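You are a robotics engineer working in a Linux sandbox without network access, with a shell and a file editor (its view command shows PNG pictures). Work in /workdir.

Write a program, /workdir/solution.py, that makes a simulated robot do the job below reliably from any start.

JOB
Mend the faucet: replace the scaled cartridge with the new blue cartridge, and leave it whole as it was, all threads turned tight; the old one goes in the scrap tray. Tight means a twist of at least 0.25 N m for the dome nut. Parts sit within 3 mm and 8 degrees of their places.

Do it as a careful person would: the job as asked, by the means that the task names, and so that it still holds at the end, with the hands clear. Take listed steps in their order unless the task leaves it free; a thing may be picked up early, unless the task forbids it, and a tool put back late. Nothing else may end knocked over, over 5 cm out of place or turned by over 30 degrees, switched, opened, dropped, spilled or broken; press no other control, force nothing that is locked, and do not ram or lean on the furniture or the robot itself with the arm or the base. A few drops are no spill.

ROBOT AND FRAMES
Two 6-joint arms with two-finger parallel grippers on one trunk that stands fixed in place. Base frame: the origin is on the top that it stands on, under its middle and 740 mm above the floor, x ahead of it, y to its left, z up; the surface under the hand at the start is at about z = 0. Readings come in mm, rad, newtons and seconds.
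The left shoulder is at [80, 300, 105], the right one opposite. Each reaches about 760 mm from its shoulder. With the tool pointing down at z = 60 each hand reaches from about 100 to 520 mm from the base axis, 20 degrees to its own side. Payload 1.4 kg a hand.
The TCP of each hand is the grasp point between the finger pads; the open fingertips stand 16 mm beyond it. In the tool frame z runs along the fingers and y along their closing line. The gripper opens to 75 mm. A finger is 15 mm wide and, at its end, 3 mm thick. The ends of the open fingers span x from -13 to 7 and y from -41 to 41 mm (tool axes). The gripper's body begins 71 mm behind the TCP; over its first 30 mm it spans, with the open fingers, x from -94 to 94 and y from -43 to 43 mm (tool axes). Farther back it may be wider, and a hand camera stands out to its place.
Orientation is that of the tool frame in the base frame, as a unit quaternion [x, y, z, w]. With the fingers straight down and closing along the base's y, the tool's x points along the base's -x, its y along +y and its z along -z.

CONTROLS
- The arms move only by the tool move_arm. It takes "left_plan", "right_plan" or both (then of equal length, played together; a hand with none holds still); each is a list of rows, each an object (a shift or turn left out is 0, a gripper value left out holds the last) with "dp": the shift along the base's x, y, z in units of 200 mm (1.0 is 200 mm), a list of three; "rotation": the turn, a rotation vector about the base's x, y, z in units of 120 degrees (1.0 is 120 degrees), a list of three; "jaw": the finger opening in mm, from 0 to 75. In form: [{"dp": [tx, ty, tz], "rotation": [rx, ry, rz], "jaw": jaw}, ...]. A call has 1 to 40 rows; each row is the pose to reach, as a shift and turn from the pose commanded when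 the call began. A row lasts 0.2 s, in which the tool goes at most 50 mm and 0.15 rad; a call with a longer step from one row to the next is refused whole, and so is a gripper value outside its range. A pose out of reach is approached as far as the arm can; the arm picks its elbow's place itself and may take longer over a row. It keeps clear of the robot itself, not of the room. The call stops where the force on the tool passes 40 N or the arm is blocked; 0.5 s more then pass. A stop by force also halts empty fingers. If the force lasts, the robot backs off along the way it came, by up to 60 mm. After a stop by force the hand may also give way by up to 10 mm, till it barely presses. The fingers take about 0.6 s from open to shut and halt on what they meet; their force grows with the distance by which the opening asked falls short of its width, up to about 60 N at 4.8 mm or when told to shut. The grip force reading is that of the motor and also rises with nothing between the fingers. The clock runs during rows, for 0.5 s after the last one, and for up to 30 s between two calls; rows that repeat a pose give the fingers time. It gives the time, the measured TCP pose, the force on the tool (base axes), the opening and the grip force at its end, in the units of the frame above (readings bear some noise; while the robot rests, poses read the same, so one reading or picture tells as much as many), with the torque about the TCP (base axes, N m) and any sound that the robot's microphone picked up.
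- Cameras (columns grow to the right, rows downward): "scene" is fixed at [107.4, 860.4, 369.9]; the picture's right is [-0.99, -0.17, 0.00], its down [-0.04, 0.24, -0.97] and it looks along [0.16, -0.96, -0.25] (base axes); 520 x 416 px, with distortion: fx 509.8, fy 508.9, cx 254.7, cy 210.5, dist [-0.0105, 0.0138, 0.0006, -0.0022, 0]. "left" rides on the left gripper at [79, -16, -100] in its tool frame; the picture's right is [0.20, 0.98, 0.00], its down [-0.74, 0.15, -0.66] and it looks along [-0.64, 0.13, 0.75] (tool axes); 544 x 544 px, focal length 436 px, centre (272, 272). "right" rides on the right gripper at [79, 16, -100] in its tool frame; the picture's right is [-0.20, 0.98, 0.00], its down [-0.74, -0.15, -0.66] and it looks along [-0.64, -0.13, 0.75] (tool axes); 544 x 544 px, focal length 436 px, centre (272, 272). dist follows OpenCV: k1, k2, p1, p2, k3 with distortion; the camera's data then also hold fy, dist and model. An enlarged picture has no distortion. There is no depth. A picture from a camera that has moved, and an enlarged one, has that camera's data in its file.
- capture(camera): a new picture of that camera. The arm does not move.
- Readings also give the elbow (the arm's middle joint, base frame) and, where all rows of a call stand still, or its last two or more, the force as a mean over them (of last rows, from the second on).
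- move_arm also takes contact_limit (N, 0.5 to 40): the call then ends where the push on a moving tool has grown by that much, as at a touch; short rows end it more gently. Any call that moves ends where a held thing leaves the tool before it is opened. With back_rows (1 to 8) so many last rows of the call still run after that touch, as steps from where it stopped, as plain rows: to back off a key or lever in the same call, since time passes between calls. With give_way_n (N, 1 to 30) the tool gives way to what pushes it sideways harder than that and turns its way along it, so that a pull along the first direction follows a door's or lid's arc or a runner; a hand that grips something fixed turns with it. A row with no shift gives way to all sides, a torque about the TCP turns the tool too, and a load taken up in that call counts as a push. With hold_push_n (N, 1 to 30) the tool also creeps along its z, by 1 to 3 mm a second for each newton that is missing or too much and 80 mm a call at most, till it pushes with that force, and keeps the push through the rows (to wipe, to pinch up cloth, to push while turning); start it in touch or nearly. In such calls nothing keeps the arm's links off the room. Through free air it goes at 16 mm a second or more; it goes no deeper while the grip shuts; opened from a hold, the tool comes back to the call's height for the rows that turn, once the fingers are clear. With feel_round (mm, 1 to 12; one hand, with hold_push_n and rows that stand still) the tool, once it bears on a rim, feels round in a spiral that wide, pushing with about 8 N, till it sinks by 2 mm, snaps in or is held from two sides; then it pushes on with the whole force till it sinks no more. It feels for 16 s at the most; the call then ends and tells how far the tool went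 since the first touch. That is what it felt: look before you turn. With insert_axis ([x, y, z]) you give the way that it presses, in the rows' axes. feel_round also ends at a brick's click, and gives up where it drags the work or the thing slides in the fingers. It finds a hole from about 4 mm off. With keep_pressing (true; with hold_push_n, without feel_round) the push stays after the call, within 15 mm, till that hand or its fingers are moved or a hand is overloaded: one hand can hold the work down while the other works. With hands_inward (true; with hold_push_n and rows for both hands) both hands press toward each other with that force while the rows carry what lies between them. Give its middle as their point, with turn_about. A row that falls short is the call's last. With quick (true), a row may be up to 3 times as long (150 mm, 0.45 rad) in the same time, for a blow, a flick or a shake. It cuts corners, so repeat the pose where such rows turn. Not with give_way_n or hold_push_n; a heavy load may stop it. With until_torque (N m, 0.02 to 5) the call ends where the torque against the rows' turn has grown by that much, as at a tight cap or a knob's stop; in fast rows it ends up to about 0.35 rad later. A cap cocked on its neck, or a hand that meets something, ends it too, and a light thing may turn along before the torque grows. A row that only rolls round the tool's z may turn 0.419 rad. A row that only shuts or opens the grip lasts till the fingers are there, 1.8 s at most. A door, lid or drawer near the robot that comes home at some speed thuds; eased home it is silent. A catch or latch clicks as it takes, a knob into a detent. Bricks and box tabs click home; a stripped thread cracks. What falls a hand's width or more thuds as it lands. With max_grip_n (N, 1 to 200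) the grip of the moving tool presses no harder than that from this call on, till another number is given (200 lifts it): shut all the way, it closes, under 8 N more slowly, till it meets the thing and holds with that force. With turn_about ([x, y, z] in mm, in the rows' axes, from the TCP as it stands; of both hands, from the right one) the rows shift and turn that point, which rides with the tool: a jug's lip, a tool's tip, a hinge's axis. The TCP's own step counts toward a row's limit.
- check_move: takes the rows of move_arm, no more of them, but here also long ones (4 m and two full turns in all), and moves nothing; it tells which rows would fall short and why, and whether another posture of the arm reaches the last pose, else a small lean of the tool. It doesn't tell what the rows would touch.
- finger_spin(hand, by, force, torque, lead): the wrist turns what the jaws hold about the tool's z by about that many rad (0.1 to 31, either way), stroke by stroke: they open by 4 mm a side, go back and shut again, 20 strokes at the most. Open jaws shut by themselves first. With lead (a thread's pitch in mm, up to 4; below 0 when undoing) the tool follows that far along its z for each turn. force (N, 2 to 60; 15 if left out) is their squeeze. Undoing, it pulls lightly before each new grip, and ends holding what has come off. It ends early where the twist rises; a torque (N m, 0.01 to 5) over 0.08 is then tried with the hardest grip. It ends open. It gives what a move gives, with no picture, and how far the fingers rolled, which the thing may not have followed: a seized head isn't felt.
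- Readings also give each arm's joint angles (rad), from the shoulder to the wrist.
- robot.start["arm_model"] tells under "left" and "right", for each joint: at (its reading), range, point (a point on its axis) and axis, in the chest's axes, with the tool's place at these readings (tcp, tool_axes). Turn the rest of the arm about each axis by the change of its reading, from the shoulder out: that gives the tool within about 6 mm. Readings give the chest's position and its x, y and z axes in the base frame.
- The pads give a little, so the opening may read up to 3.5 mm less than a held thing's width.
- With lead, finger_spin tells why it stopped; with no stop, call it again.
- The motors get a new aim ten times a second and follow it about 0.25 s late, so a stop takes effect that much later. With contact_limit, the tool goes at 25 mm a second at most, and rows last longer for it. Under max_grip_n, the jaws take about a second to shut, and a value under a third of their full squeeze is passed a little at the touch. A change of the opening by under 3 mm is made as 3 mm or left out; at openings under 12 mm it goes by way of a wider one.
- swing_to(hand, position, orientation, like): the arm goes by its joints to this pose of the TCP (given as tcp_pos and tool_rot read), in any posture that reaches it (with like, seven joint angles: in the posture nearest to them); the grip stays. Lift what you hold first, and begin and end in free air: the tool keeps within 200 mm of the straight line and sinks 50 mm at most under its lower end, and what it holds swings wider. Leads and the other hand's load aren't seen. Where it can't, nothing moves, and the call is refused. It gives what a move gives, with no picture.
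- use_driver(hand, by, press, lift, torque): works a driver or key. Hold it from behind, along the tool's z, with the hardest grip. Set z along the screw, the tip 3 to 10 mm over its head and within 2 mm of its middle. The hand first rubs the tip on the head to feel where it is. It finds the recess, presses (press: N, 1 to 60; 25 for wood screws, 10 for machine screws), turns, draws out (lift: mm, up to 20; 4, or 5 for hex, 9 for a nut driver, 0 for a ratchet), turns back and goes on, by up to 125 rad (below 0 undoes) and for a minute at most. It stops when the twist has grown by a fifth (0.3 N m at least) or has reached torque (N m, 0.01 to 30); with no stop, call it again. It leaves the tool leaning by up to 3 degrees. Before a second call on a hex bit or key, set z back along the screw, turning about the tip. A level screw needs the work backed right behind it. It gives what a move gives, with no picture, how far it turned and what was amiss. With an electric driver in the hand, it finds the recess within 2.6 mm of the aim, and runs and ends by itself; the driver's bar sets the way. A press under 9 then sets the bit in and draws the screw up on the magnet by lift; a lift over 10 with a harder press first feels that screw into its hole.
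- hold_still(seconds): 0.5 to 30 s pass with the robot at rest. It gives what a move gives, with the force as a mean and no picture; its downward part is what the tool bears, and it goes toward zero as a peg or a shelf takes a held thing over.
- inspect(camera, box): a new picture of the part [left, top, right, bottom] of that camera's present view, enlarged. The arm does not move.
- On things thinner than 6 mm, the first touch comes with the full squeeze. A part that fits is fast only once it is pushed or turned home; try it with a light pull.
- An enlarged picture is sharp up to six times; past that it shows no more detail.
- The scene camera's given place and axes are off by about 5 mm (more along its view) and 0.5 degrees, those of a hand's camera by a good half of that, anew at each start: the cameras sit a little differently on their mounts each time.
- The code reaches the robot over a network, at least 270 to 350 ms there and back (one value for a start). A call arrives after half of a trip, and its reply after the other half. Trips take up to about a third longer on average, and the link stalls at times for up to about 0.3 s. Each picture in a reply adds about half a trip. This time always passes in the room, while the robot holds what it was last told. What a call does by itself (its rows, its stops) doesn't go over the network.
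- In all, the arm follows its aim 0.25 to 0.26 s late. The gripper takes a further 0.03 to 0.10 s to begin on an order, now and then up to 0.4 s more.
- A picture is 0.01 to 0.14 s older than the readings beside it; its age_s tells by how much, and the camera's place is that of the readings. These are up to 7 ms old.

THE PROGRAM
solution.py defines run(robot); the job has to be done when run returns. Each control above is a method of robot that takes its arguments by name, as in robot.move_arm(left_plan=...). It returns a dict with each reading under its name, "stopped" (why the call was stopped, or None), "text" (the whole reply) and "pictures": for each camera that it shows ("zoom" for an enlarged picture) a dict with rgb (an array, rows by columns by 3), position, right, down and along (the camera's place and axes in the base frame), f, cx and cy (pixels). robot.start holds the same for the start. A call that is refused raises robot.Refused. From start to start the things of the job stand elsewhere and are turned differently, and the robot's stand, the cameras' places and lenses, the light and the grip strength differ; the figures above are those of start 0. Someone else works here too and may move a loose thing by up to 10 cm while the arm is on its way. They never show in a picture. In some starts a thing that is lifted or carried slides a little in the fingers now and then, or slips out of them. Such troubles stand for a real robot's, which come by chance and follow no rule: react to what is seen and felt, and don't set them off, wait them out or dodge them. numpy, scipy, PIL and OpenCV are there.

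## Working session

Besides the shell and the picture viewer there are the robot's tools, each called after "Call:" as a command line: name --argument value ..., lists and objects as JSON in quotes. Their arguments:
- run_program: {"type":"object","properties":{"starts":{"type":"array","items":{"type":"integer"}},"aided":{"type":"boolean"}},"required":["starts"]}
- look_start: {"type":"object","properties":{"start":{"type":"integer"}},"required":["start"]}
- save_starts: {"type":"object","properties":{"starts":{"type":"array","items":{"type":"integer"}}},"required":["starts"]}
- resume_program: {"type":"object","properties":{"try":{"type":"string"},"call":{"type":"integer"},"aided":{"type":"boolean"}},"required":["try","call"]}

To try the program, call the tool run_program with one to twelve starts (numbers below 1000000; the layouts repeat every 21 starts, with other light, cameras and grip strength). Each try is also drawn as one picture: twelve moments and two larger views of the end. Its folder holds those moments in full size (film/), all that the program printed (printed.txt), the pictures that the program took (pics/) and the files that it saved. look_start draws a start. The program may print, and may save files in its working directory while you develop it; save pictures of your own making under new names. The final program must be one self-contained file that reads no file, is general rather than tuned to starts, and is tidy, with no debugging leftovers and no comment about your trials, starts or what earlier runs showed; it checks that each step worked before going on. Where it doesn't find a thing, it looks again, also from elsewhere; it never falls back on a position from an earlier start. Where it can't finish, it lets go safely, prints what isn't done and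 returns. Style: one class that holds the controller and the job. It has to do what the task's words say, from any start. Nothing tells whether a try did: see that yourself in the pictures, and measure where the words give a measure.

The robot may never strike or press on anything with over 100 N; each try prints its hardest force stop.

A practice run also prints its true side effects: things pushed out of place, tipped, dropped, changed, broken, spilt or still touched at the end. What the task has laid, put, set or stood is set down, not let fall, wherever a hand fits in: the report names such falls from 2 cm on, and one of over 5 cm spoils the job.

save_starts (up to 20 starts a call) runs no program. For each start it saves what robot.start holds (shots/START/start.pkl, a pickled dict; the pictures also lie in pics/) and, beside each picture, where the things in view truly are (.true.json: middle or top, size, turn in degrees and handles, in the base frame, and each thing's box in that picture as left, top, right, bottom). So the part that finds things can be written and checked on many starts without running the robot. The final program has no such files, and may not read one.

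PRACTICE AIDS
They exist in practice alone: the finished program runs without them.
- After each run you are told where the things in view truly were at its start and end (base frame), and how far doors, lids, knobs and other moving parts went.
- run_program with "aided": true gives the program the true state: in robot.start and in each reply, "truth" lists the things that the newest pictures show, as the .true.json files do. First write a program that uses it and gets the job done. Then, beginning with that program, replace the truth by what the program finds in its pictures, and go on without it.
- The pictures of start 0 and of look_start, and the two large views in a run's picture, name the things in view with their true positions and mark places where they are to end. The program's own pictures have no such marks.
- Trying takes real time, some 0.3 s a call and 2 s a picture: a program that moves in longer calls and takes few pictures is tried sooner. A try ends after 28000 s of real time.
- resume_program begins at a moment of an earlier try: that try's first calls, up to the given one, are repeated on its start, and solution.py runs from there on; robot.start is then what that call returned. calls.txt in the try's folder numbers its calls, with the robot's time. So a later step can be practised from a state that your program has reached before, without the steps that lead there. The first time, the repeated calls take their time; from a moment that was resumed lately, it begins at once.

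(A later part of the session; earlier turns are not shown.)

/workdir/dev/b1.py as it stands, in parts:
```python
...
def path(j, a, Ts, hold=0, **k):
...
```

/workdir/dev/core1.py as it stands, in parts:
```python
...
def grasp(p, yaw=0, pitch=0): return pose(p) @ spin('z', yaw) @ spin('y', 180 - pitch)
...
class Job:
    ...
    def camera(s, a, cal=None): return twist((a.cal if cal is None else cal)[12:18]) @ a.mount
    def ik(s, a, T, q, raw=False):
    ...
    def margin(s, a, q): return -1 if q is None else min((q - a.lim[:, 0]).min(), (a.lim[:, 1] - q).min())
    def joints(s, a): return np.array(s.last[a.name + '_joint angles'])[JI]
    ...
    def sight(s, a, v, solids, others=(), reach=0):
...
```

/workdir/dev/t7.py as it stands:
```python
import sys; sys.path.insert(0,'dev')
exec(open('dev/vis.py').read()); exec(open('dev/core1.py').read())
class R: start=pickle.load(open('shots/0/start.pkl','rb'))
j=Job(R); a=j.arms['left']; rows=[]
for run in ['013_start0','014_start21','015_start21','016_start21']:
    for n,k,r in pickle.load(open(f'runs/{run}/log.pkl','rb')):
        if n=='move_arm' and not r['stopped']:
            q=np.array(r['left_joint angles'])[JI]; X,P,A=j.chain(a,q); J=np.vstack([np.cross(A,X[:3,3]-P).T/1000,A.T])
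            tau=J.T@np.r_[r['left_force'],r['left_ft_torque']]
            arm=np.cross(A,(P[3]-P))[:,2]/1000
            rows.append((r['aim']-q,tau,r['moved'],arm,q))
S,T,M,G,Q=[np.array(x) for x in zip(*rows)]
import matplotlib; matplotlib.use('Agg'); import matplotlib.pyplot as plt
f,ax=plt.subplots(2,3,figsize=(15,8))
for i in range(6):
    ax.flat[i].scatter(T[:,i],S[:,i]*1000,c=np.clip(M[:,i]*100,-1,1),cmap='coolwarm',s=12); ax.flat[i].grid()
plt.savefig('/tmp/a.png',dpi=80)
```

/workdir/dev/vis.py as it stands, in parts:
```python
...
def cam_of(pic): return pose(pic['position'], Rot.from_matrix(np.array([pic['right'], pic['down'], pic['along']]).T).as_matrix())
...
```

View /tmp/a.png

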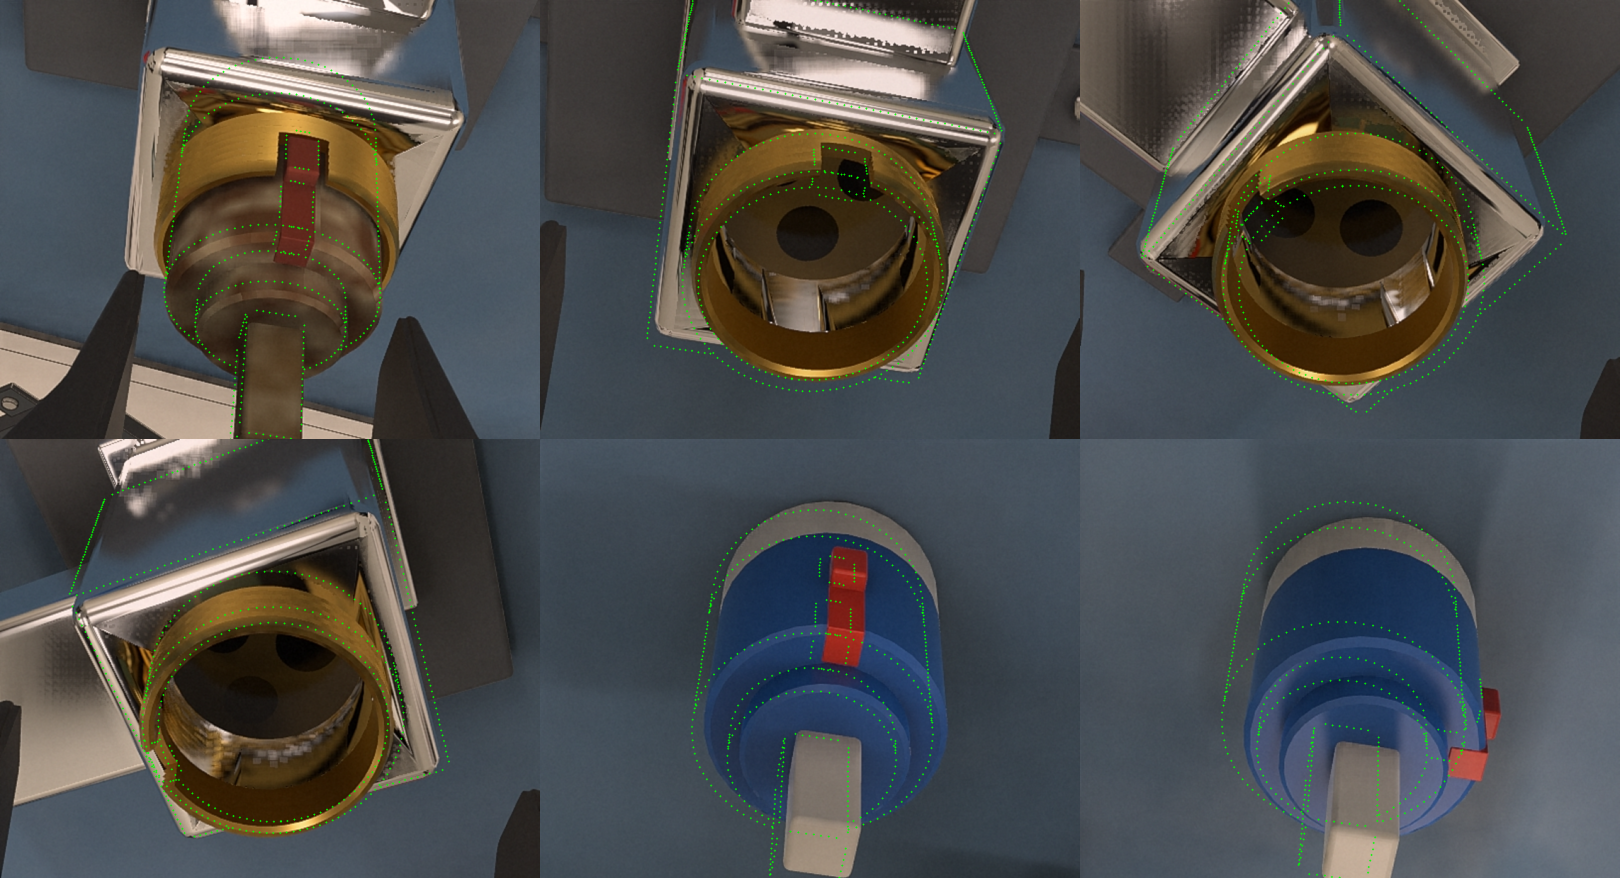

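```bash
cd /workdir; python3 - <<'E'
s=open('dev/t7.py').read()
s=s[:s.index('import matplotlib')]+'''
for i in range(6):
    m=np.abs(M[:,i])>.01
    for name,sel in (('moved',m),('all',m|True)):
        X=np.c_[T[:,i],np.sign(M[:,i])*m,G[:,i],np.ones(len(T))][sel]; y=S[sel,i]*1000
        c=np.linalg.lstsq(X,y,rcond=None)[0]; print(i,name,sel.sum(),'mrad/Nm, drag, grav, const',c,'rms',np.std(y-X@c).round(1),'tau range',T[sel,i].min().round(2),T[sel,i].max().round(2))
'''
open('dev/t7.py','w').write(s)
E
python3 dev/t7.py
```

```text
0 moved 121 mrad/Nm, drag, grav, const [-9.44  6.11  0.    0.74] rms 4.2 tau range -0.43 2.06
0 all 287 mrad/Nm, drag, grav, const [-11.01   5.99   0.     0.4 ] rms 4.4 tau range -0.63 2.29
1 moved 115 mrad/Nm, drag, grav, const [13.48 10.76 82.45 13.16] rms 12.1 tau range -1.56 1.58
1 all 287 mrad/Nm, drag, grav, const [  1.07  12.49 105.51  17.95] rms 13.3 tau range -3.42 3.57
2 moved 174 mrad/Nm, drag, grav, const [-16.84   4.26  15.58   3.18] rms 9.2 tau range -2.49 2.12
2 all 287 mrad/Nm, drag, grav, const [-17.28   4.06  54.96  13.12] rms 8.3 tau range -2.49 3.23
3 moved 159 mrad/Nm, drag, grav, const [ 7.39 14.92  0.   -3.26] rms 14.4 tau range -0.83 1.63
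3 all 287 mrad/Nm, drag, grav, const [11.1  14.25  0.   -2.48] rms 13.3 tau range -0.83 1.63
4 moved 83 mrad/Nm, drag, grav, const [     -66.84       16.06 -3438135.67      -46.65] rms 10.4 tau range -0.83 0.28
4 all 287 mrad/Nm, drag, grav, const [     -57.4        15.84 -2876802.42      -37.44] rms 10.6 tau range -1.14 0.37
5 moved 197 mrad/Nm, drag, grav, const [ -32.38   31.53 -247.24    2.51] rms 15.6 tau range -0.36 0.26
5 all 287 mrad/Nm, drag, grav, const [-37.8   31.34 217.09   2.23] rms 14.0 tau range -0.36 0.26
```

```bash
cd /workdir; ls runs/016_start21/film; python3 - <<'E'
import cv2,glob,numpy as np
fs=sorted(glob.glob('runs/016_start21/film/*.png'))
a=cv2.imread(fs[4])[:,60:560]; b=cv2.imread('shots/2/pics/000_scene.png'); c=cv2.imread('shots/9/pics/000_scene.png'); d=cv2.imread('shots/5/pics/000_scene.png')
r=lambda x:cv2.resize(x,(700,560),interpolation=cv2.INTER_CUBIC)
cv2.imwrite('/tmp/a.png',np.vstack([np.hstack([r(a),r(b)]),np.hstack([r(c),r(d)])]))
E
```

```text
00_0s.png
01_19s.png
02_33s.png
03_50s.png
04_69s.png
05_86s.png
06_110s.png
07_126s.png
08_150s.png
09_179s.png
10_202s.png
11_228s.png
```

View /tmp/a.png

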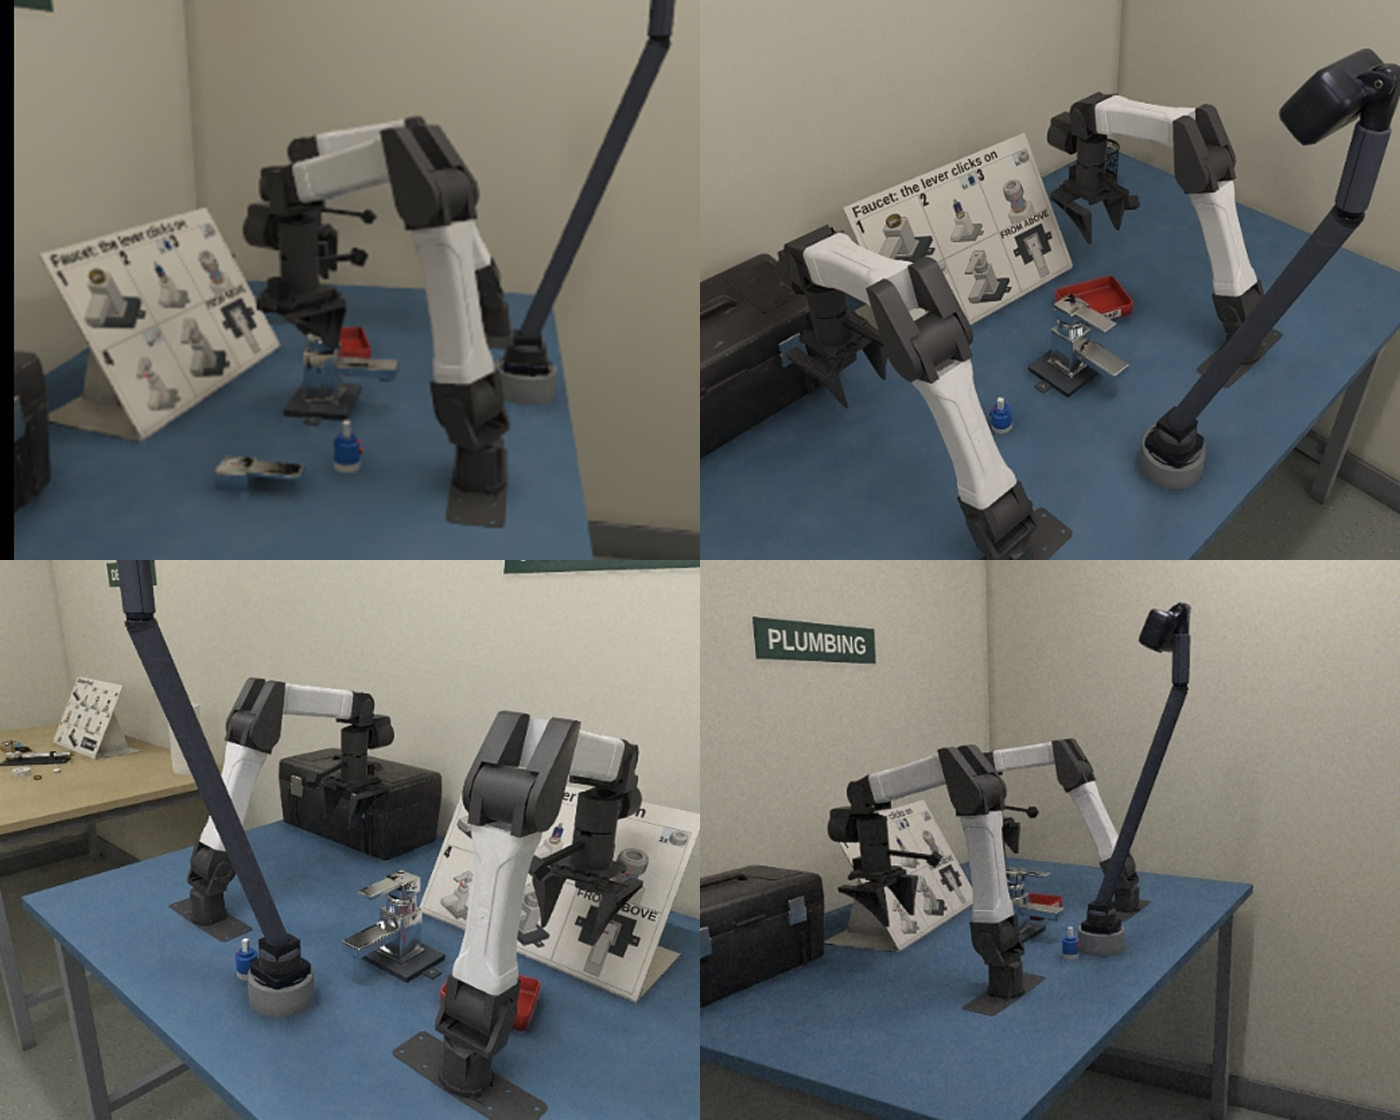

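```bash
cd /workdir; cat > dev/t8.py <<'E'
import sys; sys.path.insert(0,'dev')
exec(open('dev/vis.py').read()); exec(open('dev/core1.py').read())
def tri(obs):
    A=np.zeros((3,3)); b=np.zeros(3)
    for n,(u,v) in obs.items():
        p=pickle.load(open(f'shots/{n}/start.pkl','rb'))['pictures']['scene']; C=cam_of(p); k=p['rgb'].shape[1]/700
        d=C[:3,:3]@[(u*k-p['cx'])/p['f'],(v*k-p['cy'])/p['f'],1]; d/=np.linalg.norm(d); M=np.eye(3)-np.outer(d,d); A+=M; b+=M@C[:3,3]
    return np.linalg.solve(A,b)
print(tri({2:(478,420),9:(275,380),5:(403,345)}),tri({2:(650,215),9:(140,62),5:(480,125)}))
p=pickle.load(open('shots/2/start.pkl','rb'))['pictures']['scene']; print('mm/px700',np.linalg.norm(p['position'])/p['f']*520/700)
class R: start=pickle.load(open('shots/0/start.pkl','rb'))
j=Job(R); a=j.arms['left']; print(a.lim, a.axes, a.points, a.zero); print(j.arms['right'].axes, j.arms['right'].lim)
for r in (100,140,200,260):
  for z in (200,250,300):
    print(r,z,[round(j.margin(a,j.ik(a,grasp((60+r,300,z),0,p),a.zero)),2) for p in (10,15,20,25,30,40)], j.ik(a,grasp((60+r,300,z),0,25),a.zero))
for n in range(20):
    s=pickle.load(open(f'shots/{n}/start.pkl','rb')); print(s['left_tcp_pos'],s['right_tcp_pos'],end=' ')
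E
python3 dev/t8.py
```

```text
[ -8.23  -4.02 100.74] [-164.39    1.81  550.22]
mm/px700 1.6764129499883134
[[-2.54  2.98]
 [-1.5   2.02]
 [ 0.07  3.01]
 [-1.5   1.5 ]
 [ 0.07  3.07]
 [-2.02  2.02]] [[ 0.    0.   -1.  ]
 [ 0.01  1.    0.  ]
 [ 0.01  1.    0.  ]
 [ 0.01  1.    0.  ]
 [ 1.   -0.01 -0.01]
 [ 0.01  0.01  1.  ]] [[ 60.  299.9  64. ]
 [ 80.  299.7 104.9]
 [192.2 298.5 343.9]
 [444.4 295.7 345. ]
 [482.8 295.3 270.4]
 [442.8 295.3 235.7]] [0.01 0.44 1.37 1.35 1.56 0.02]
[[ 0.    0.    1.  ]
 [-0.01  1.    0.  ]
 [-0.01  1.    0.  ]
 [-0.01  1.    0.  ]
 [-1.   -0.01  0.02]
 [-0.02  0.01 -1.  ]] [[-2.54  2.98]
 [-1.5   2.02]
 [ 0.07  3.01]
 [-1.5   1.5 ]
 [ 0.07  3.07]
 [-2.02  2.02]]
100 200 [np.float64(-0.14), np.float64(-0.1), np.float64(-0.06), np.float64(-0.01), np.float64(0.03), np.float64(0.12)] [-0.   -0.79  1.99  1.51  1.57 -0.  ]
100 250 [np.float64(-0.31), np.float64(-0.27), np.float64(-0.21), np.float64(-0.16), np.float64(-0.11), np.float64(0.0)] [-0.   -0.67  1.72  1.66  1.57 -0.  ]
100 300 [np.float64(-0.51), np.float64(-0.45), np.float64(-0.39), np.float64(-0.33), np.float64(-0.27), np.float64(-0.13)] [-0.   -0.52  1.4   1.83  1.57 -0.  ]
140 200 [np.float64(-0.07), np.float64(-0.01), np.float64(0.04), np.float64(0.09), np.float64(0.15), np.float64(0.25)] [-0.   -0.66  1.96  1.4   1.57 -0.  ]
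140 250 [np.float64(-0.25), np.float64(-0.19), np.float64(-0.13), np.float64(-0.07), np.float64(-0.01), np.float64(0.12)] [-0.   -0.55  1.69  1.57  1.57 -0.  ]
140 300 [np.float64(-0.46), np.float64(-0.39), np.float64(-0.32), np.float64(-0.25), np.float64(-0.18), np.float64(-0.03)] [-0.   -0.42  1.37  1.75  1.57 -0.  ]
200 200 [np.float64(0.01), np.float64(0.08), np.float64(0.15), np.float64(0.22), np.float64(0.29), np.float64(0.43)] [-0.   -0.45  1.88  1.28  1.57 -0.  ]
200 250 [np.float64(-0.19), np.float64(-0.12), np.float64(-0.04), np.float64(0.04), np.float64(0.11), np.float64(0.27)] [-0.   -0.37  1.61  1.46  1.57 -0.  ]
200 300 [np.float64(-0.43), np.float64(-0.34), np.float64(-0.25), np.float64(-0.17), np.float64(-0.08), np.float64(0.1)] [-0.   -0.24  1.29  1.66  1.57 -0.  ]
260 200 [np.float64(0.04), np.float64(0.12), np.float64(0.21), np.float64(0.3), np.float64(0.39), np.float64(0.57)] [-0.   -0.24  1.75  1.2   1.57 -0.  ]
260 250 [np.float64(-0.19), np.float64(-0.09), np.float64(0.01), np.float64(0.1), np.float64(0.2), np.float64(0.39)] [-0.   -0.16  1.47  1.39  1.57 -0.  ]
260 300 [np.float64(-0.48), np.float64(-0.36), np.float64(-0.24), np.float64(-0.13), np.float64(-0.02), np.float64(0.2)] [-0.   -0.04  1.12  1.62  1.57 -0.  ]
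[397.0, 293.1, 105.5] [398.3, -293.3, 121.9] [397.3, 293.7, 108.3] [398.4, -293.8, 121.6] [398.1, 293.1, 113.5] [398.4, -294.4, 121.7] [398.1, 293.8, 113.2] [398.2, -293.3, 121.7] [398.4, 293.2, 112.2] [398.4, -293.9, 120.9] [307.1, 294.1, 117.2] [398.5, -293.8, 121.5] [396.7, 293.3, 110.7] [398.2, -294.5, 121.4] [398.1, 293.9, 112.6] [398.8, -293.8, 121.1] [398.1, 293.3, 112.7] [398.4, -294.1, 121.1] [397.5, 293.0, 123.1] [306.1, -294.2, 124.6] [398.2, 293.2, 109.1] [399.2, -294.0, 121.0] [397.6, 294.2, 119.5] [397.8, -293.4, 123.1] [397.5, 294.0, 113.4] [397.4, -293.4, 122.2] [397.7, 292.8, 113.0] [398.9, -293.6, 121.6] [398.5, 293.5, 113.0] [398.1, -293.8, 121.4] [397.6, 292.5, 113.2] [397.4, -294.0, 121.0] [396.3, 293.6, 120.2] [398.6, -294.2, 121.3] [398.2, 293.7, 113.3] [398.8, -292.9, 121.7] [397.8, 293.7, 112.2] [398.2, -294.7, 121.5] [399.4, 293.5, 112.9] [397.4, -294.2, 121.7] 
```

```bash
mkdir -p /workdir/src; cd /workdir; cat > src/a_geo.py <<'E'
"""Replace the cartridge of a single-lever faucet, using the hand cameras and the give of the joints.

Lengths are in mm, angles in degrees unless they are joint angles, and poses are 4 x 4 matrices.
"""
from collections import namedtuple
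from types import SimpleNamespace

import cv2
import numpy as np
from scipy.ndimage import map_coordinates
from scipy.optimize import least_squares
from scipy.spatial.transform import Rotation

# ---------------------------------------------------------------- poses


def pose(p=(0, 0, 0), R=np.eye(3)):
    T = np.eye(4)
    T[:3, :3], T[:3, 3] = R, p
    return T


def inv(T):
    return pose(-T[:3, :3].T @ T[:3, 3], T[:3, :3].T)


def apply(T, X):
    return np.asarray(X, float) @ T[:3, :3].T + T[:3, 3]


def twist(x):
    return pose(x[:3], cv2.Rodrigues(np.array(x[3:], float))[0])


def untwist(T):
    return np.r_[T[:3, 3], cv2.Rodrigues(np.ascontiguousarray(T[:3, :3]))[0].ravel()]


def spin(axis, angle):
    return twist(np.r_[0, 0, 0, np.radians(angle) * np.eye(3)['xyz'.index(axis)]])


def up(height):
    return pose((0, 0, height))


def gap(A, B):
    """Shift and turn (rad) from pose B to pose A, in the outer frame."""
    return np.r_[A[:3, 3] - B[:3, 3], untwist(A @ inv(B))[3:]]


def between(A, B, share):
    g = gap(B, A) * share
    return pose(A[:3, 3] + g[:3], twist(g)[:3, :3] @ A[:3, :3])


def heading(v):
    return np.degrees(np.arctan2(v[1], v[0]))


def tilt(T):
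    return np.degrees(np.arccos(np.clip(T[2, 2], -1, 1)))


def wrap(angle):
    return (angle + 180) % 360 - 180


def pointing(p, yaw=0, pitch=0):
    """Tool at p with the fingers down, pitched about their closing line so that they point toward yaw."""
    return pose(p) @ spin('z', yaw) @ spin('y', 180 - pitch)


def leaned(T, toward, angle):
    """T turned about its own origin so that what pointed down points a little toward that heading."""
    return pose(T[:3, 3]) @ spin('z', toward) @ spin('y', -angle) @ spin('z', -toward) @ pose(R=T[:3, :3])


# ---------------------------------------------------------------- shapes of the things
# A tone is the log of blue over red, less that of the table. Upright chrome mirrors the table.

TABLE, GREY, SHINE, WHITE, BLUE, RED, BRASS, SCALE = 0.0, -0.33, -0.55, -0.5, 0.8, -1.7, -1.9, -1.1
Solid = namedtuple('Solid', 'round centre half top side fillet')


def box(x0, x1, y, z0, z1, top, side=None, fillet=0):
    centre, half = np.array([x0 + x1, 0, z0 + z1]) / 2, np.array([x1 - x0, 2 * y, z1 - z0]) / 2
    return Solid(False, centre, half, top, top if side is None else side, fillet)


def disc(r, z0, z1, top, side=None, fillet=0, x=0, y=0):
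    centre, half = np.array([x, y, (z0 + z1) / 2]), np.array([r, r, (z1 - z0) / 2])
    return Solid(True, centre, half, top, top if side is None else side, fillet)


def cartridge_shape(pale, body):
    return [disc(17.5, 0, 9, pale), disc(17.5, 9, 38, body, fillet=1), disc(12, 38, 44, body, fillet=1),
            box(-4.5, 4.5, 4.5, 44, 66, pale), box(-20.5, -17, 2.5, 21, 29, RED), box(-17.7, -12, 2.5, 29, 38.1, RED)]


# Every part has its origin at the foot of its axis; the spout, the lever's blade and the key face -x.
BODY = [box(-50.1, 50.1, 60, 0.7, 9.4, GREY), box(-12.1, 12.1, 82.4, 0.7, 1.2, GREY),
        box(-25.9, 25.9, 25.9, 10, 45, GREY), box(-25.9, 25.9, 25.9, 45, 92.4, SHINE, TABLE, 3),
        box(-119.1, -25.9, 20.4, 57, 73.1, SHINE, TABLE, 3.2), disc(21, 92.4, 105.5, BRASS),
        disc(5.6, 1.2, 4.6, SHINE, GREY, y=72.4), disc(5.6, 1.2, 4.6, SHINE, GREY, y=-72.4)]
LEVER = [box(-22.6, 22.6, 22.6, 0, 26.1, SHINE, TABLE, 3.6), box(-89.1, -22.6, 15.4, 19, 26.1, SHINE, TABLE, 2.4),
         disc(2.3, 26.2, 26.5, RED, x=-4.1, y=3.1), disc(2.3, 26.2, 26.5, BLUE, x=-4.1, y=-3.1)]
NUT = [disc(24.5, 0, 26, SHINE, TABLE, 6), disc(13.5, 26, 26.1, TABLE)]
TRAY = [box(-65, 65, 50, 0, 30, RED)]
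POLE = [(pose(), [disc(50, 0, 50, GREY), disc(38, 50, 105, GREY)]),
        (pose((-5, 0, 100)) @ spin('y', -19.5), [disc(20, 0, 480, GREY)])]


def cast(solids, eye, rays):
    """Depth and tone of the first solid that each ray from the eye meets."""
    depth, tone = np.full(len(rays), np.inf), np.zeros(len(rays))
    d = np.where(np.abs(rays) < 1e-9, 1e-9, rays)
    for s in solids:
        e = eye - s.centre
        a, b = (-s.half - e) / d, (s.half - e) / d
        low, high = np.minimum(a, b), np.maximum(a, b)
        if s.round:
            A, B = d[:, 0] ** 2 + d[:, 1] ** 2, d[:, :2] @ e[:2]
            D = B * B - A * (e[:2] @ e[:2] - s.half[0] ** 2)
            root = np.sqrt(np.maximum(D, 0))
            enter, leave = np.where(D > 0, (-B - root) / A, np.inf), (root - B) / A
        else:
            enter, leave = low[:, :2].max(1), high[:, :2].min(1)
        t = np.maximum(enter, low[:, 2])
        hit = (t < np.minimum(leave, high[:, 2])) & (t > 0) & (t < depth)
        depth[hit], tone[hit] = t[hit], np.where(low[:, 2] >= enter, s.top, s.side)[hit]
    return depth, tone


def distance(solids, X):
    """Distance of each point from the nearest solid, below zero inside."""
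    nearest = np.full(len(X), np.inf)
    for s in solids:
        e = np.abs(X - s.centre)
        if s.round:
            e = np.c_[np.hypot(e[:, 0], e[:, 1]), np.zeros(len(e)), e[:, 2]]
        e = e - s.half
        nearest = np.minimum(nearest, np.linalg.norm(np.maximum(e, 0), axis=1) + np.minimum(e.max(1), 0))
    return nearest


def outline(solids, eye, spacing):
    """Points on the solids' edges and flanks, the edges' directions, and the points moved onto the fillets."""
    points, ways, rounded = [], [], []
    for s in solids:
        lines, unit, along = [], [], []
        if s.round:
            a = np.linspace(0, 2 * np.pi, max(12, int(6.3 * s.half[0] / spacing)), endpoint=False)
            for z in (-1, 1):
                unit.append(np.c_[np.cos(a), np.sin(a), z + 0 * a])
                along.append(np.c_[-np.sin(a), np.cos(a), 0 * a])
            e = eye - s.centre
            for side in (-1, 1) if np.hypot(e[0], e[1]) > s.half[0] else ():
                a = np.arctan2(e[1], e[0]) + side * np.arccos(s.half[0] / np.hypot(e[0], e[1]))
                lines.append((np.array([np.cos(a), np.sin(a), 0]), 2))
        else:
            lines = [(np.roll([0, u, v], i), i) for i in range(3) for u in (-1, 1) for v in (-1, 1)]
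        for middle, i in lines:
            if s.half[i] > 1.75:
                t = np.linspace(-1, 1, max(int(2 * s.half[i] / spacing), 2)) * (1 - 1.5 / s.half[i])
                unit.append(middle + np.outer(t, np.eye(3)[i]))
                along.append(np.tile(np.eye(3)[i], (len(t), 1)))
        unit = np.vstack(unit)
        X = s.centre + unit * s.half
        out = (unit if s.round else np.trunc(unit)) * (1, 1, 0)
        a = (np.arctan2(((eye - X) * out).sum(1), (eye - X)[:, 2]) + 1.8)[:, None] / 2
        rounded.append(X + s.fillet * (unit[:, 2:] == 1) * ((np.sin(a) - 1) * out + (np.cos(a) - 1) * (0, 0, 1)))
        points.append(X)
        ways += along
    return np.vstack(points), np.vstack(ways), np.vstack(rounded)

E
cat > src/b_vis.py <<'E'

# ---------------------------------------------------------------- pictures

MOUNT = {'left': twist(np.array([78.8, -16.3, -100.1, -0.5991, -0.4883, 1.304])),
         'right': twist(np.array([78.8, 16.3, -100.1, -0.5152, -0.6332, 1.6901]))}
FINGER = np.array([[6.7, 25.4, -55.0], [6.3, 7.6, -11.5], [6.2, 2.7, 16.4], [4.5, 0.6, 17.2],
                   [-6.7, -0.4, 14.4], [-50.0, 2.2, -34.3]])
FINGER_EDGES = [(0.45, 0.92, 8), (0.15, 0.85, 7), (0.4, 0.6, 2), (0.35, 0.65, 3), (0.15, 0.9, 10)]


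def make_view(picture):
    logs = np.log(picture['rgb'].astype(np.float32) + 4)
    tone = logs[..., 2] - logs[..., 0]
    table = tone[(tone > 0.2) & (tone < 0.75)]
    return SimpleNamespace(rgb=picture['rgb'], f=picture['f'], centre=np.array([picture['cx'], picture['cy']]) - 0.5,
                           tone=cv2.GaussianBlur(tone - (np.median(table) if table.size else 0.4), (0, 0), 0.7))


def project(view, X):
    return view.f * X[..., :2] / np.maximum(X[..., 2:], 1e-3) + view.centre


def rays(view, u):
    return np.c_[(u - view.centre) / view.f, np.ones(len(u))]


def on_plane(view, u, z):
    """Where the rays through these pixels meet the level z."""
    d = rays(view, np.atleast_2d(u)) @ view.camera[:3, :3].T
    return view.camera[:3, 3] + d * (z - view.camera[2, 3]) / np.minimum(d[:, 2:], -1e-3)


def lookup(view, image, u):
    """The image's values at these pixels, and which of them show the room rather than the hand."""
    inside = (u > 3).all(-1) & (u < np.array(image.shape[1::-1]) - 4).all(-1)
    i = np.where(inside[..., None], u, 0).round().astype(int)
    return image[i[..., 1], i[..., 0]], inside & view.free[i[..., 1], i[..., 0]]


def past_fingers(view, mount, jaw):
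    """Mask of the pixels that the gripper does not cover."""
    tip = np.vstack([FINGER[1:], [6.5, 0, -12]])
    root = np.vstack([FINGER[:2], [6.5, 0, -12], [-80, 2, -68], [7, 1, -72], [7, 27, -72]])
    hulls = [X * (1, side, 1) + (0, side * jaw / 2, 0) for side in (-1, 1) for X in (tip, root)]
    hulls.append([(x, y, z) for x in (-80, 9) for y in (-70, 70) for z in (-66, -100)])
    mask = np.zeros(view.tone.shape, np.uint8)
    for X in hulls:
        cv2.fillConvexPoly(mask, cv2.convexHull(project(view, apply(inv(mount), X)).round().astype(np.int32)), 1)
    return cv2.dilate(mask, np.ones((11, 11), np.uint8)) == 0


def render(view, scene, u):
    """Depth and tone at these pixels of a scene: a list of poses in the camera's frame with their solids."""
    d = rays(view, u)
    depth, tone = np.full(len(d), np.inf), np.zeros(len(d))
    for T, solids in scene:
        z, t = cast(solids, inv(T)[:3, 3], d @ T[:3, :3])
        tone, depth = np.where(z < depth, t, tone), np.minimum(z, depth)
    return depth, tone


def across(view, T, X, ways):
    """Pixels of edge points and the unit normals of the edges there."""
    u = project(view, apply(T, X))
    t = project(view, apply(T, X + 0.1 * ways)) - u
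    return u, t[:, ::-1] * (1, -1) / (np.linalg.norm(t, axis=1)[:, None] + 1e-9)


def visible_edges(view, solids, T, others):
    """Model points that should show as a step in tone, with the step's direction and size."""
    X, ways, rounded = outline(solids, inv(T)[:3, 3], 2.5 if len(solids) > len(BODY) - 1 else 1.5)
    u, normal = across(view, T, X, ways)
    z = apply(T, X)[:, 2]
    keep = (z > 20) & lookup(view, view.tone, u)[1]
    u, normal, z, rounded = u[keep], normal[keep], z[keep], rounded[keep]
    probes = np.vstack([u + k * normal for k in (-3, -0.7, 0, 0.7, 3)])
    depth, tone = (x.reshape(5, -1) for x in render(view, [(T, solids)] + others, probes))
    step = tone[3] - tone[1]
    keep = (depth[2] > z - 0.3) & (np.abs(step) > 0.2) & ((tone[4] - tone[0]) * step > 0.5 * step ** 2)
    return rounded[keep], normal[keep], step[keep]


def find_steps(image, u, normal, step, reach):
    """The nearest clear step of the right sign along each normal, and whether there is one."""
    s = np.arange(-reach - 1.5, reach + 1.6, 0.5)
    P = (u[:, None, None] + s[:, None, None] * normal[:, None, None]
         + np.array([-1.2, 0, 1.2])[:, None] * (normal[:, ::-1] * (1, -1))[:, None, None])
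    profile = map_coordinates(image, [P[..., 1], P[..., 0]], order=1, mode='nearest').mean(2)
    slope = (profile[:, 4:] - profile[:, :-4]) / step[:, None]
    mid, s = slope[:, 1:-1], s[3:-3]
    score = np.where((mid >= slope[:, :-2]) & (mid >= slope[:, 2:]), np.minimum(mid, 0.45), 0)
    i, k = np.arange(len(u)), (score * (1 - 0.5 * (s / reach) ** 2)).argmax(1)
    a, b, c = slope[i, k], slope[i, k + 1], slope[i, k + 2]
    offset = s[k] + np.clip(0.25 * (a - c) / np.minimum(a - 2 * b + c, -1e-9), -0.5, 0.5)
    return u + offset[:, None] * normal, score[i, k] > 0.16


def align(view, image, edges, T, spread, reaches, prior=None):
    """Refine the pose T of a model in the camera's frame so that its edges meet those of the image.

    edges(T) lists the model's edges; spread is how far the pose may lie from the prior, in the model's axes.
    """
    prior = T if prior is None else prior
    stiffness = np.diag(1 / np.asarray(spread, float) ** 2)
    for reach in reaches:
        X, normal, step = edges(T)
        if len(X) < 8:
            return SimpleNamespace(pose=T, count=0, share=0.0)
        seen, found = find_steps(image, project(view, apply(T, X)), normal, step, reach)
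        for i in range(4):
            Y = apply(T, X)
            miss = ((seen - project(view, Y)) * normal).sum(1)
            G = np.c_[normal, -(normal * Y[:, :2]).sum(1) / Y[:, 2]] * (view.f / Y[:, 2:]) @ T[:3, :3]
            J = np.c_[G, np.cross(X, G)]
            weight = found / (1 + (miss / max(0.7, reach / 2 ** i)) ** 2) ** 2 / 1.5 ** 2
            H = J.T @ (weight[:, None] * J)
            T = T @ twist(np.linalg.solve(H + stiffness, J.T @ (weight * miss) - stiffness @ untwist(inv(prior) @ T)))
    good = found & (np.abs(miss) < 1.2)
    return SimpleNamespace(pose=T, information=H, count=int(good.sum()), share=good.mean(), points=X, good=good)


def fit(view, solids, T, spread, others=(), reaches=(12, 8, 5, 3, 2.5, 2.5)):
    """Fit a thing near the pose T in the room; others are things that may hide it or stand behind it."""
    seen = inv(view.camera)
    others = [(seen @ P, S) for P, S in others]
    result = align(view, view.tone, lambda P: visible_edges(view, solids, P, others), seen @ T, spread, reaches)
    result.pose = view.camera @ result.pose
    return result


def mismatch(view, solids, T, others=()):
    """How badly the tones in and around a thing at T disagree with the picture, from 0 to 1."""
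    seen = inv(view.camera)
    corners = np.vstack([s.centre + s.half * (x, y, z) for s in solids for x in (-1.2, 1.2) for y in (-1.2, 1.2)
                         for z in (-1, 1)])
    u = project(view, apply(seen @ T, corners))
    u = np.stack(np.meshgrid(*np.linspace(u.min(0), u.max(0), 36).T), -1).reshape(-1, 2)
    tone, free = lookup(view, view.tone, u)
    if free.mean() < 0.4:
        return 1.0
    model = render(view, [(seen @ P, S) for P, S in [(T, solids), *others]], u[free])[1]
    return np.mean(np.minimum(((tone[free] - model) / 0.7) ** 2, 1))


def blobs(view, mask):
    """Pixel lists of the mask's patches, largest first."""
    count, labels, stats, _ = cv2.connectedComponentsWithStats((mask & view.free).astype(np.uint8))
    order = 1 + np.argsort(-stats[1:count, cv2.CC_STAT_AREA])
    return [np.argwhere(labels == i)[:, ::-1] for i in order[:40] if stats[i, cv2.CC_STAT_AREA] > 3]


def true_size(view, patch, z):
    """Middle of a patch of pixels that lies at the level z, and its area across the line of sight."""
    middle = on_plane(view, patch.mean(0), z)[0]
    return middle, len(patch) * (apply(inv(view.camera), middle)[2] / view.f) ** 2


def fit_mount(picture, hand, jaw):
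    """The camera's true place on the gripper, from the outlines of the open fingers."""
    view, blue = make_view(picture), picture['rgb'][..., 2].astype(np.float32)
    image = cv2.GaussianBlur(blue / np.median(blue[:200]), (0, 0), 0.7)
    X, ways = [], []
    for side in (-1, 1):
        corner = FINGER * (1, side, 1) + (0, side * jaw / 2, 0)
        for a, b, marks in zip(corner, corner[1:], FINGER_EDGES):
            X += [a + t * (b - a) for t in np.linspace(*marks)]
            ways += [side * (a - b) / 10] * marks[2]
    X, ways, nominal = np.array(X), np.array(ways), inv(MOUNT[hand])
    fits = [align(view, image, lambda T: (X, across(view, T, X, ways)[1], np.full(len(X), 0.6)),
                  pose((x, y, 0)) @ nominal, [4.5] * 3 + [0.0075] * 3, (16, 10, 6, 4, 2.5, 2.5), nominal)
            for x, y in ((0, 0), (5, 0), (-5, 0), (0, 5), (0, -5))]
    return inv(max(fits, key=lambda f: f.count).pose)

E
cat > dev/t9.py <<'E'
import pickle,time,numpy as np
O={}; exec(open('dev/vis.py').read(),O)
exec(open('src/a_geo.py').read()+open('src/b_vis.py').read())
np.set_printoptions(precision=2,suppress=True)
for n in range(0,20,3):
    s=pickle.load(open(f'shots/{n}/start.pkl','rb'))
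    for h in ('left','right'):
        t=time.time(); M=fit_mount(s['pictures'][h],h,75); t=time.time()-t
        print(n,h,gap(M,O['fit_mount'](s['pictures'][h],h,75)[0])*[1,1,1,57,57,57],gap(M,MOUNT[h])*[1,1,1,57,57,57],round(t,2))
E
python3 dev/t9.py
```

```text
0 left [ 0.  0. -0.  0.  0.  0.] [ 0.03 -0.94  1.75  0.02 -0.05 -0.11] 0.04
0 right [-0.   -0.   -0.01 -0.    0.    0.  ] [ 1.92 -3.41  1.58  0.16  0.03 -0.16] 0.03
3 left [ 0.  0. -0. -0. -0.  0.] [-1.36  0.28  3.43  0.1   0.11 -0.09] 0.03
3 right [ 0. -0. -0.  0.  0.  0.] [-0.21 -0.98  0.29  0.01 -0.11  0.06] 0.03
6 left [ 0.01 -0.   -0.    0.   -0.   -0.  ] [-1.18  0.51  0.42  0.04  0.04 -0.04] 0.04
6 right [ 0. -0. -0. -0.  0. -0.] [-3.96  0.16  1.12  0.15 -0.01 -0.16] 0.03
9 left [ 0.  0. -0.  0.  0.  0.] [ 0.17 -1.41  2.86 -0.16 -0.1   0.09] 0.04
9 right [ 0.01  0.01 -0.    0.   -0.    0.  ] [-2.01 -0.05  7.91 -0.05  0.06  0.01] 0.03
12 left [ 0.  0. -0.  0. -0.  0.] [-4.19  2.27  2.9  -0.06  0.04 -0.09] 0.04
12 right [-0. -0. -0. -0.  0.  0.] [ 0.04 -1.78  0.3   0.17 -0.11 -0.03] 0.03
15 left [ 0. -0. -0. -0.  0. -0.] [ 1.4  -1.28  0.43 -0.12 -0.06  0.07] 0.03
15 right [ 0. -0. -0.  0.  0.  0.] [ 3.36  0.64 -7.   -0.15  0.08  0.14] 0.03
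18 left [ 0.  0. -0.  0.  0.  0.] [ 2.83 -0.32 -1.01 -0.07 -0.13 -0.04] 0.03
18 right [ 0.  0. -0.  0.  0.  0.] [-1.25  1.13 -2.21  0.   -0.09 -0.12] 0.03
```

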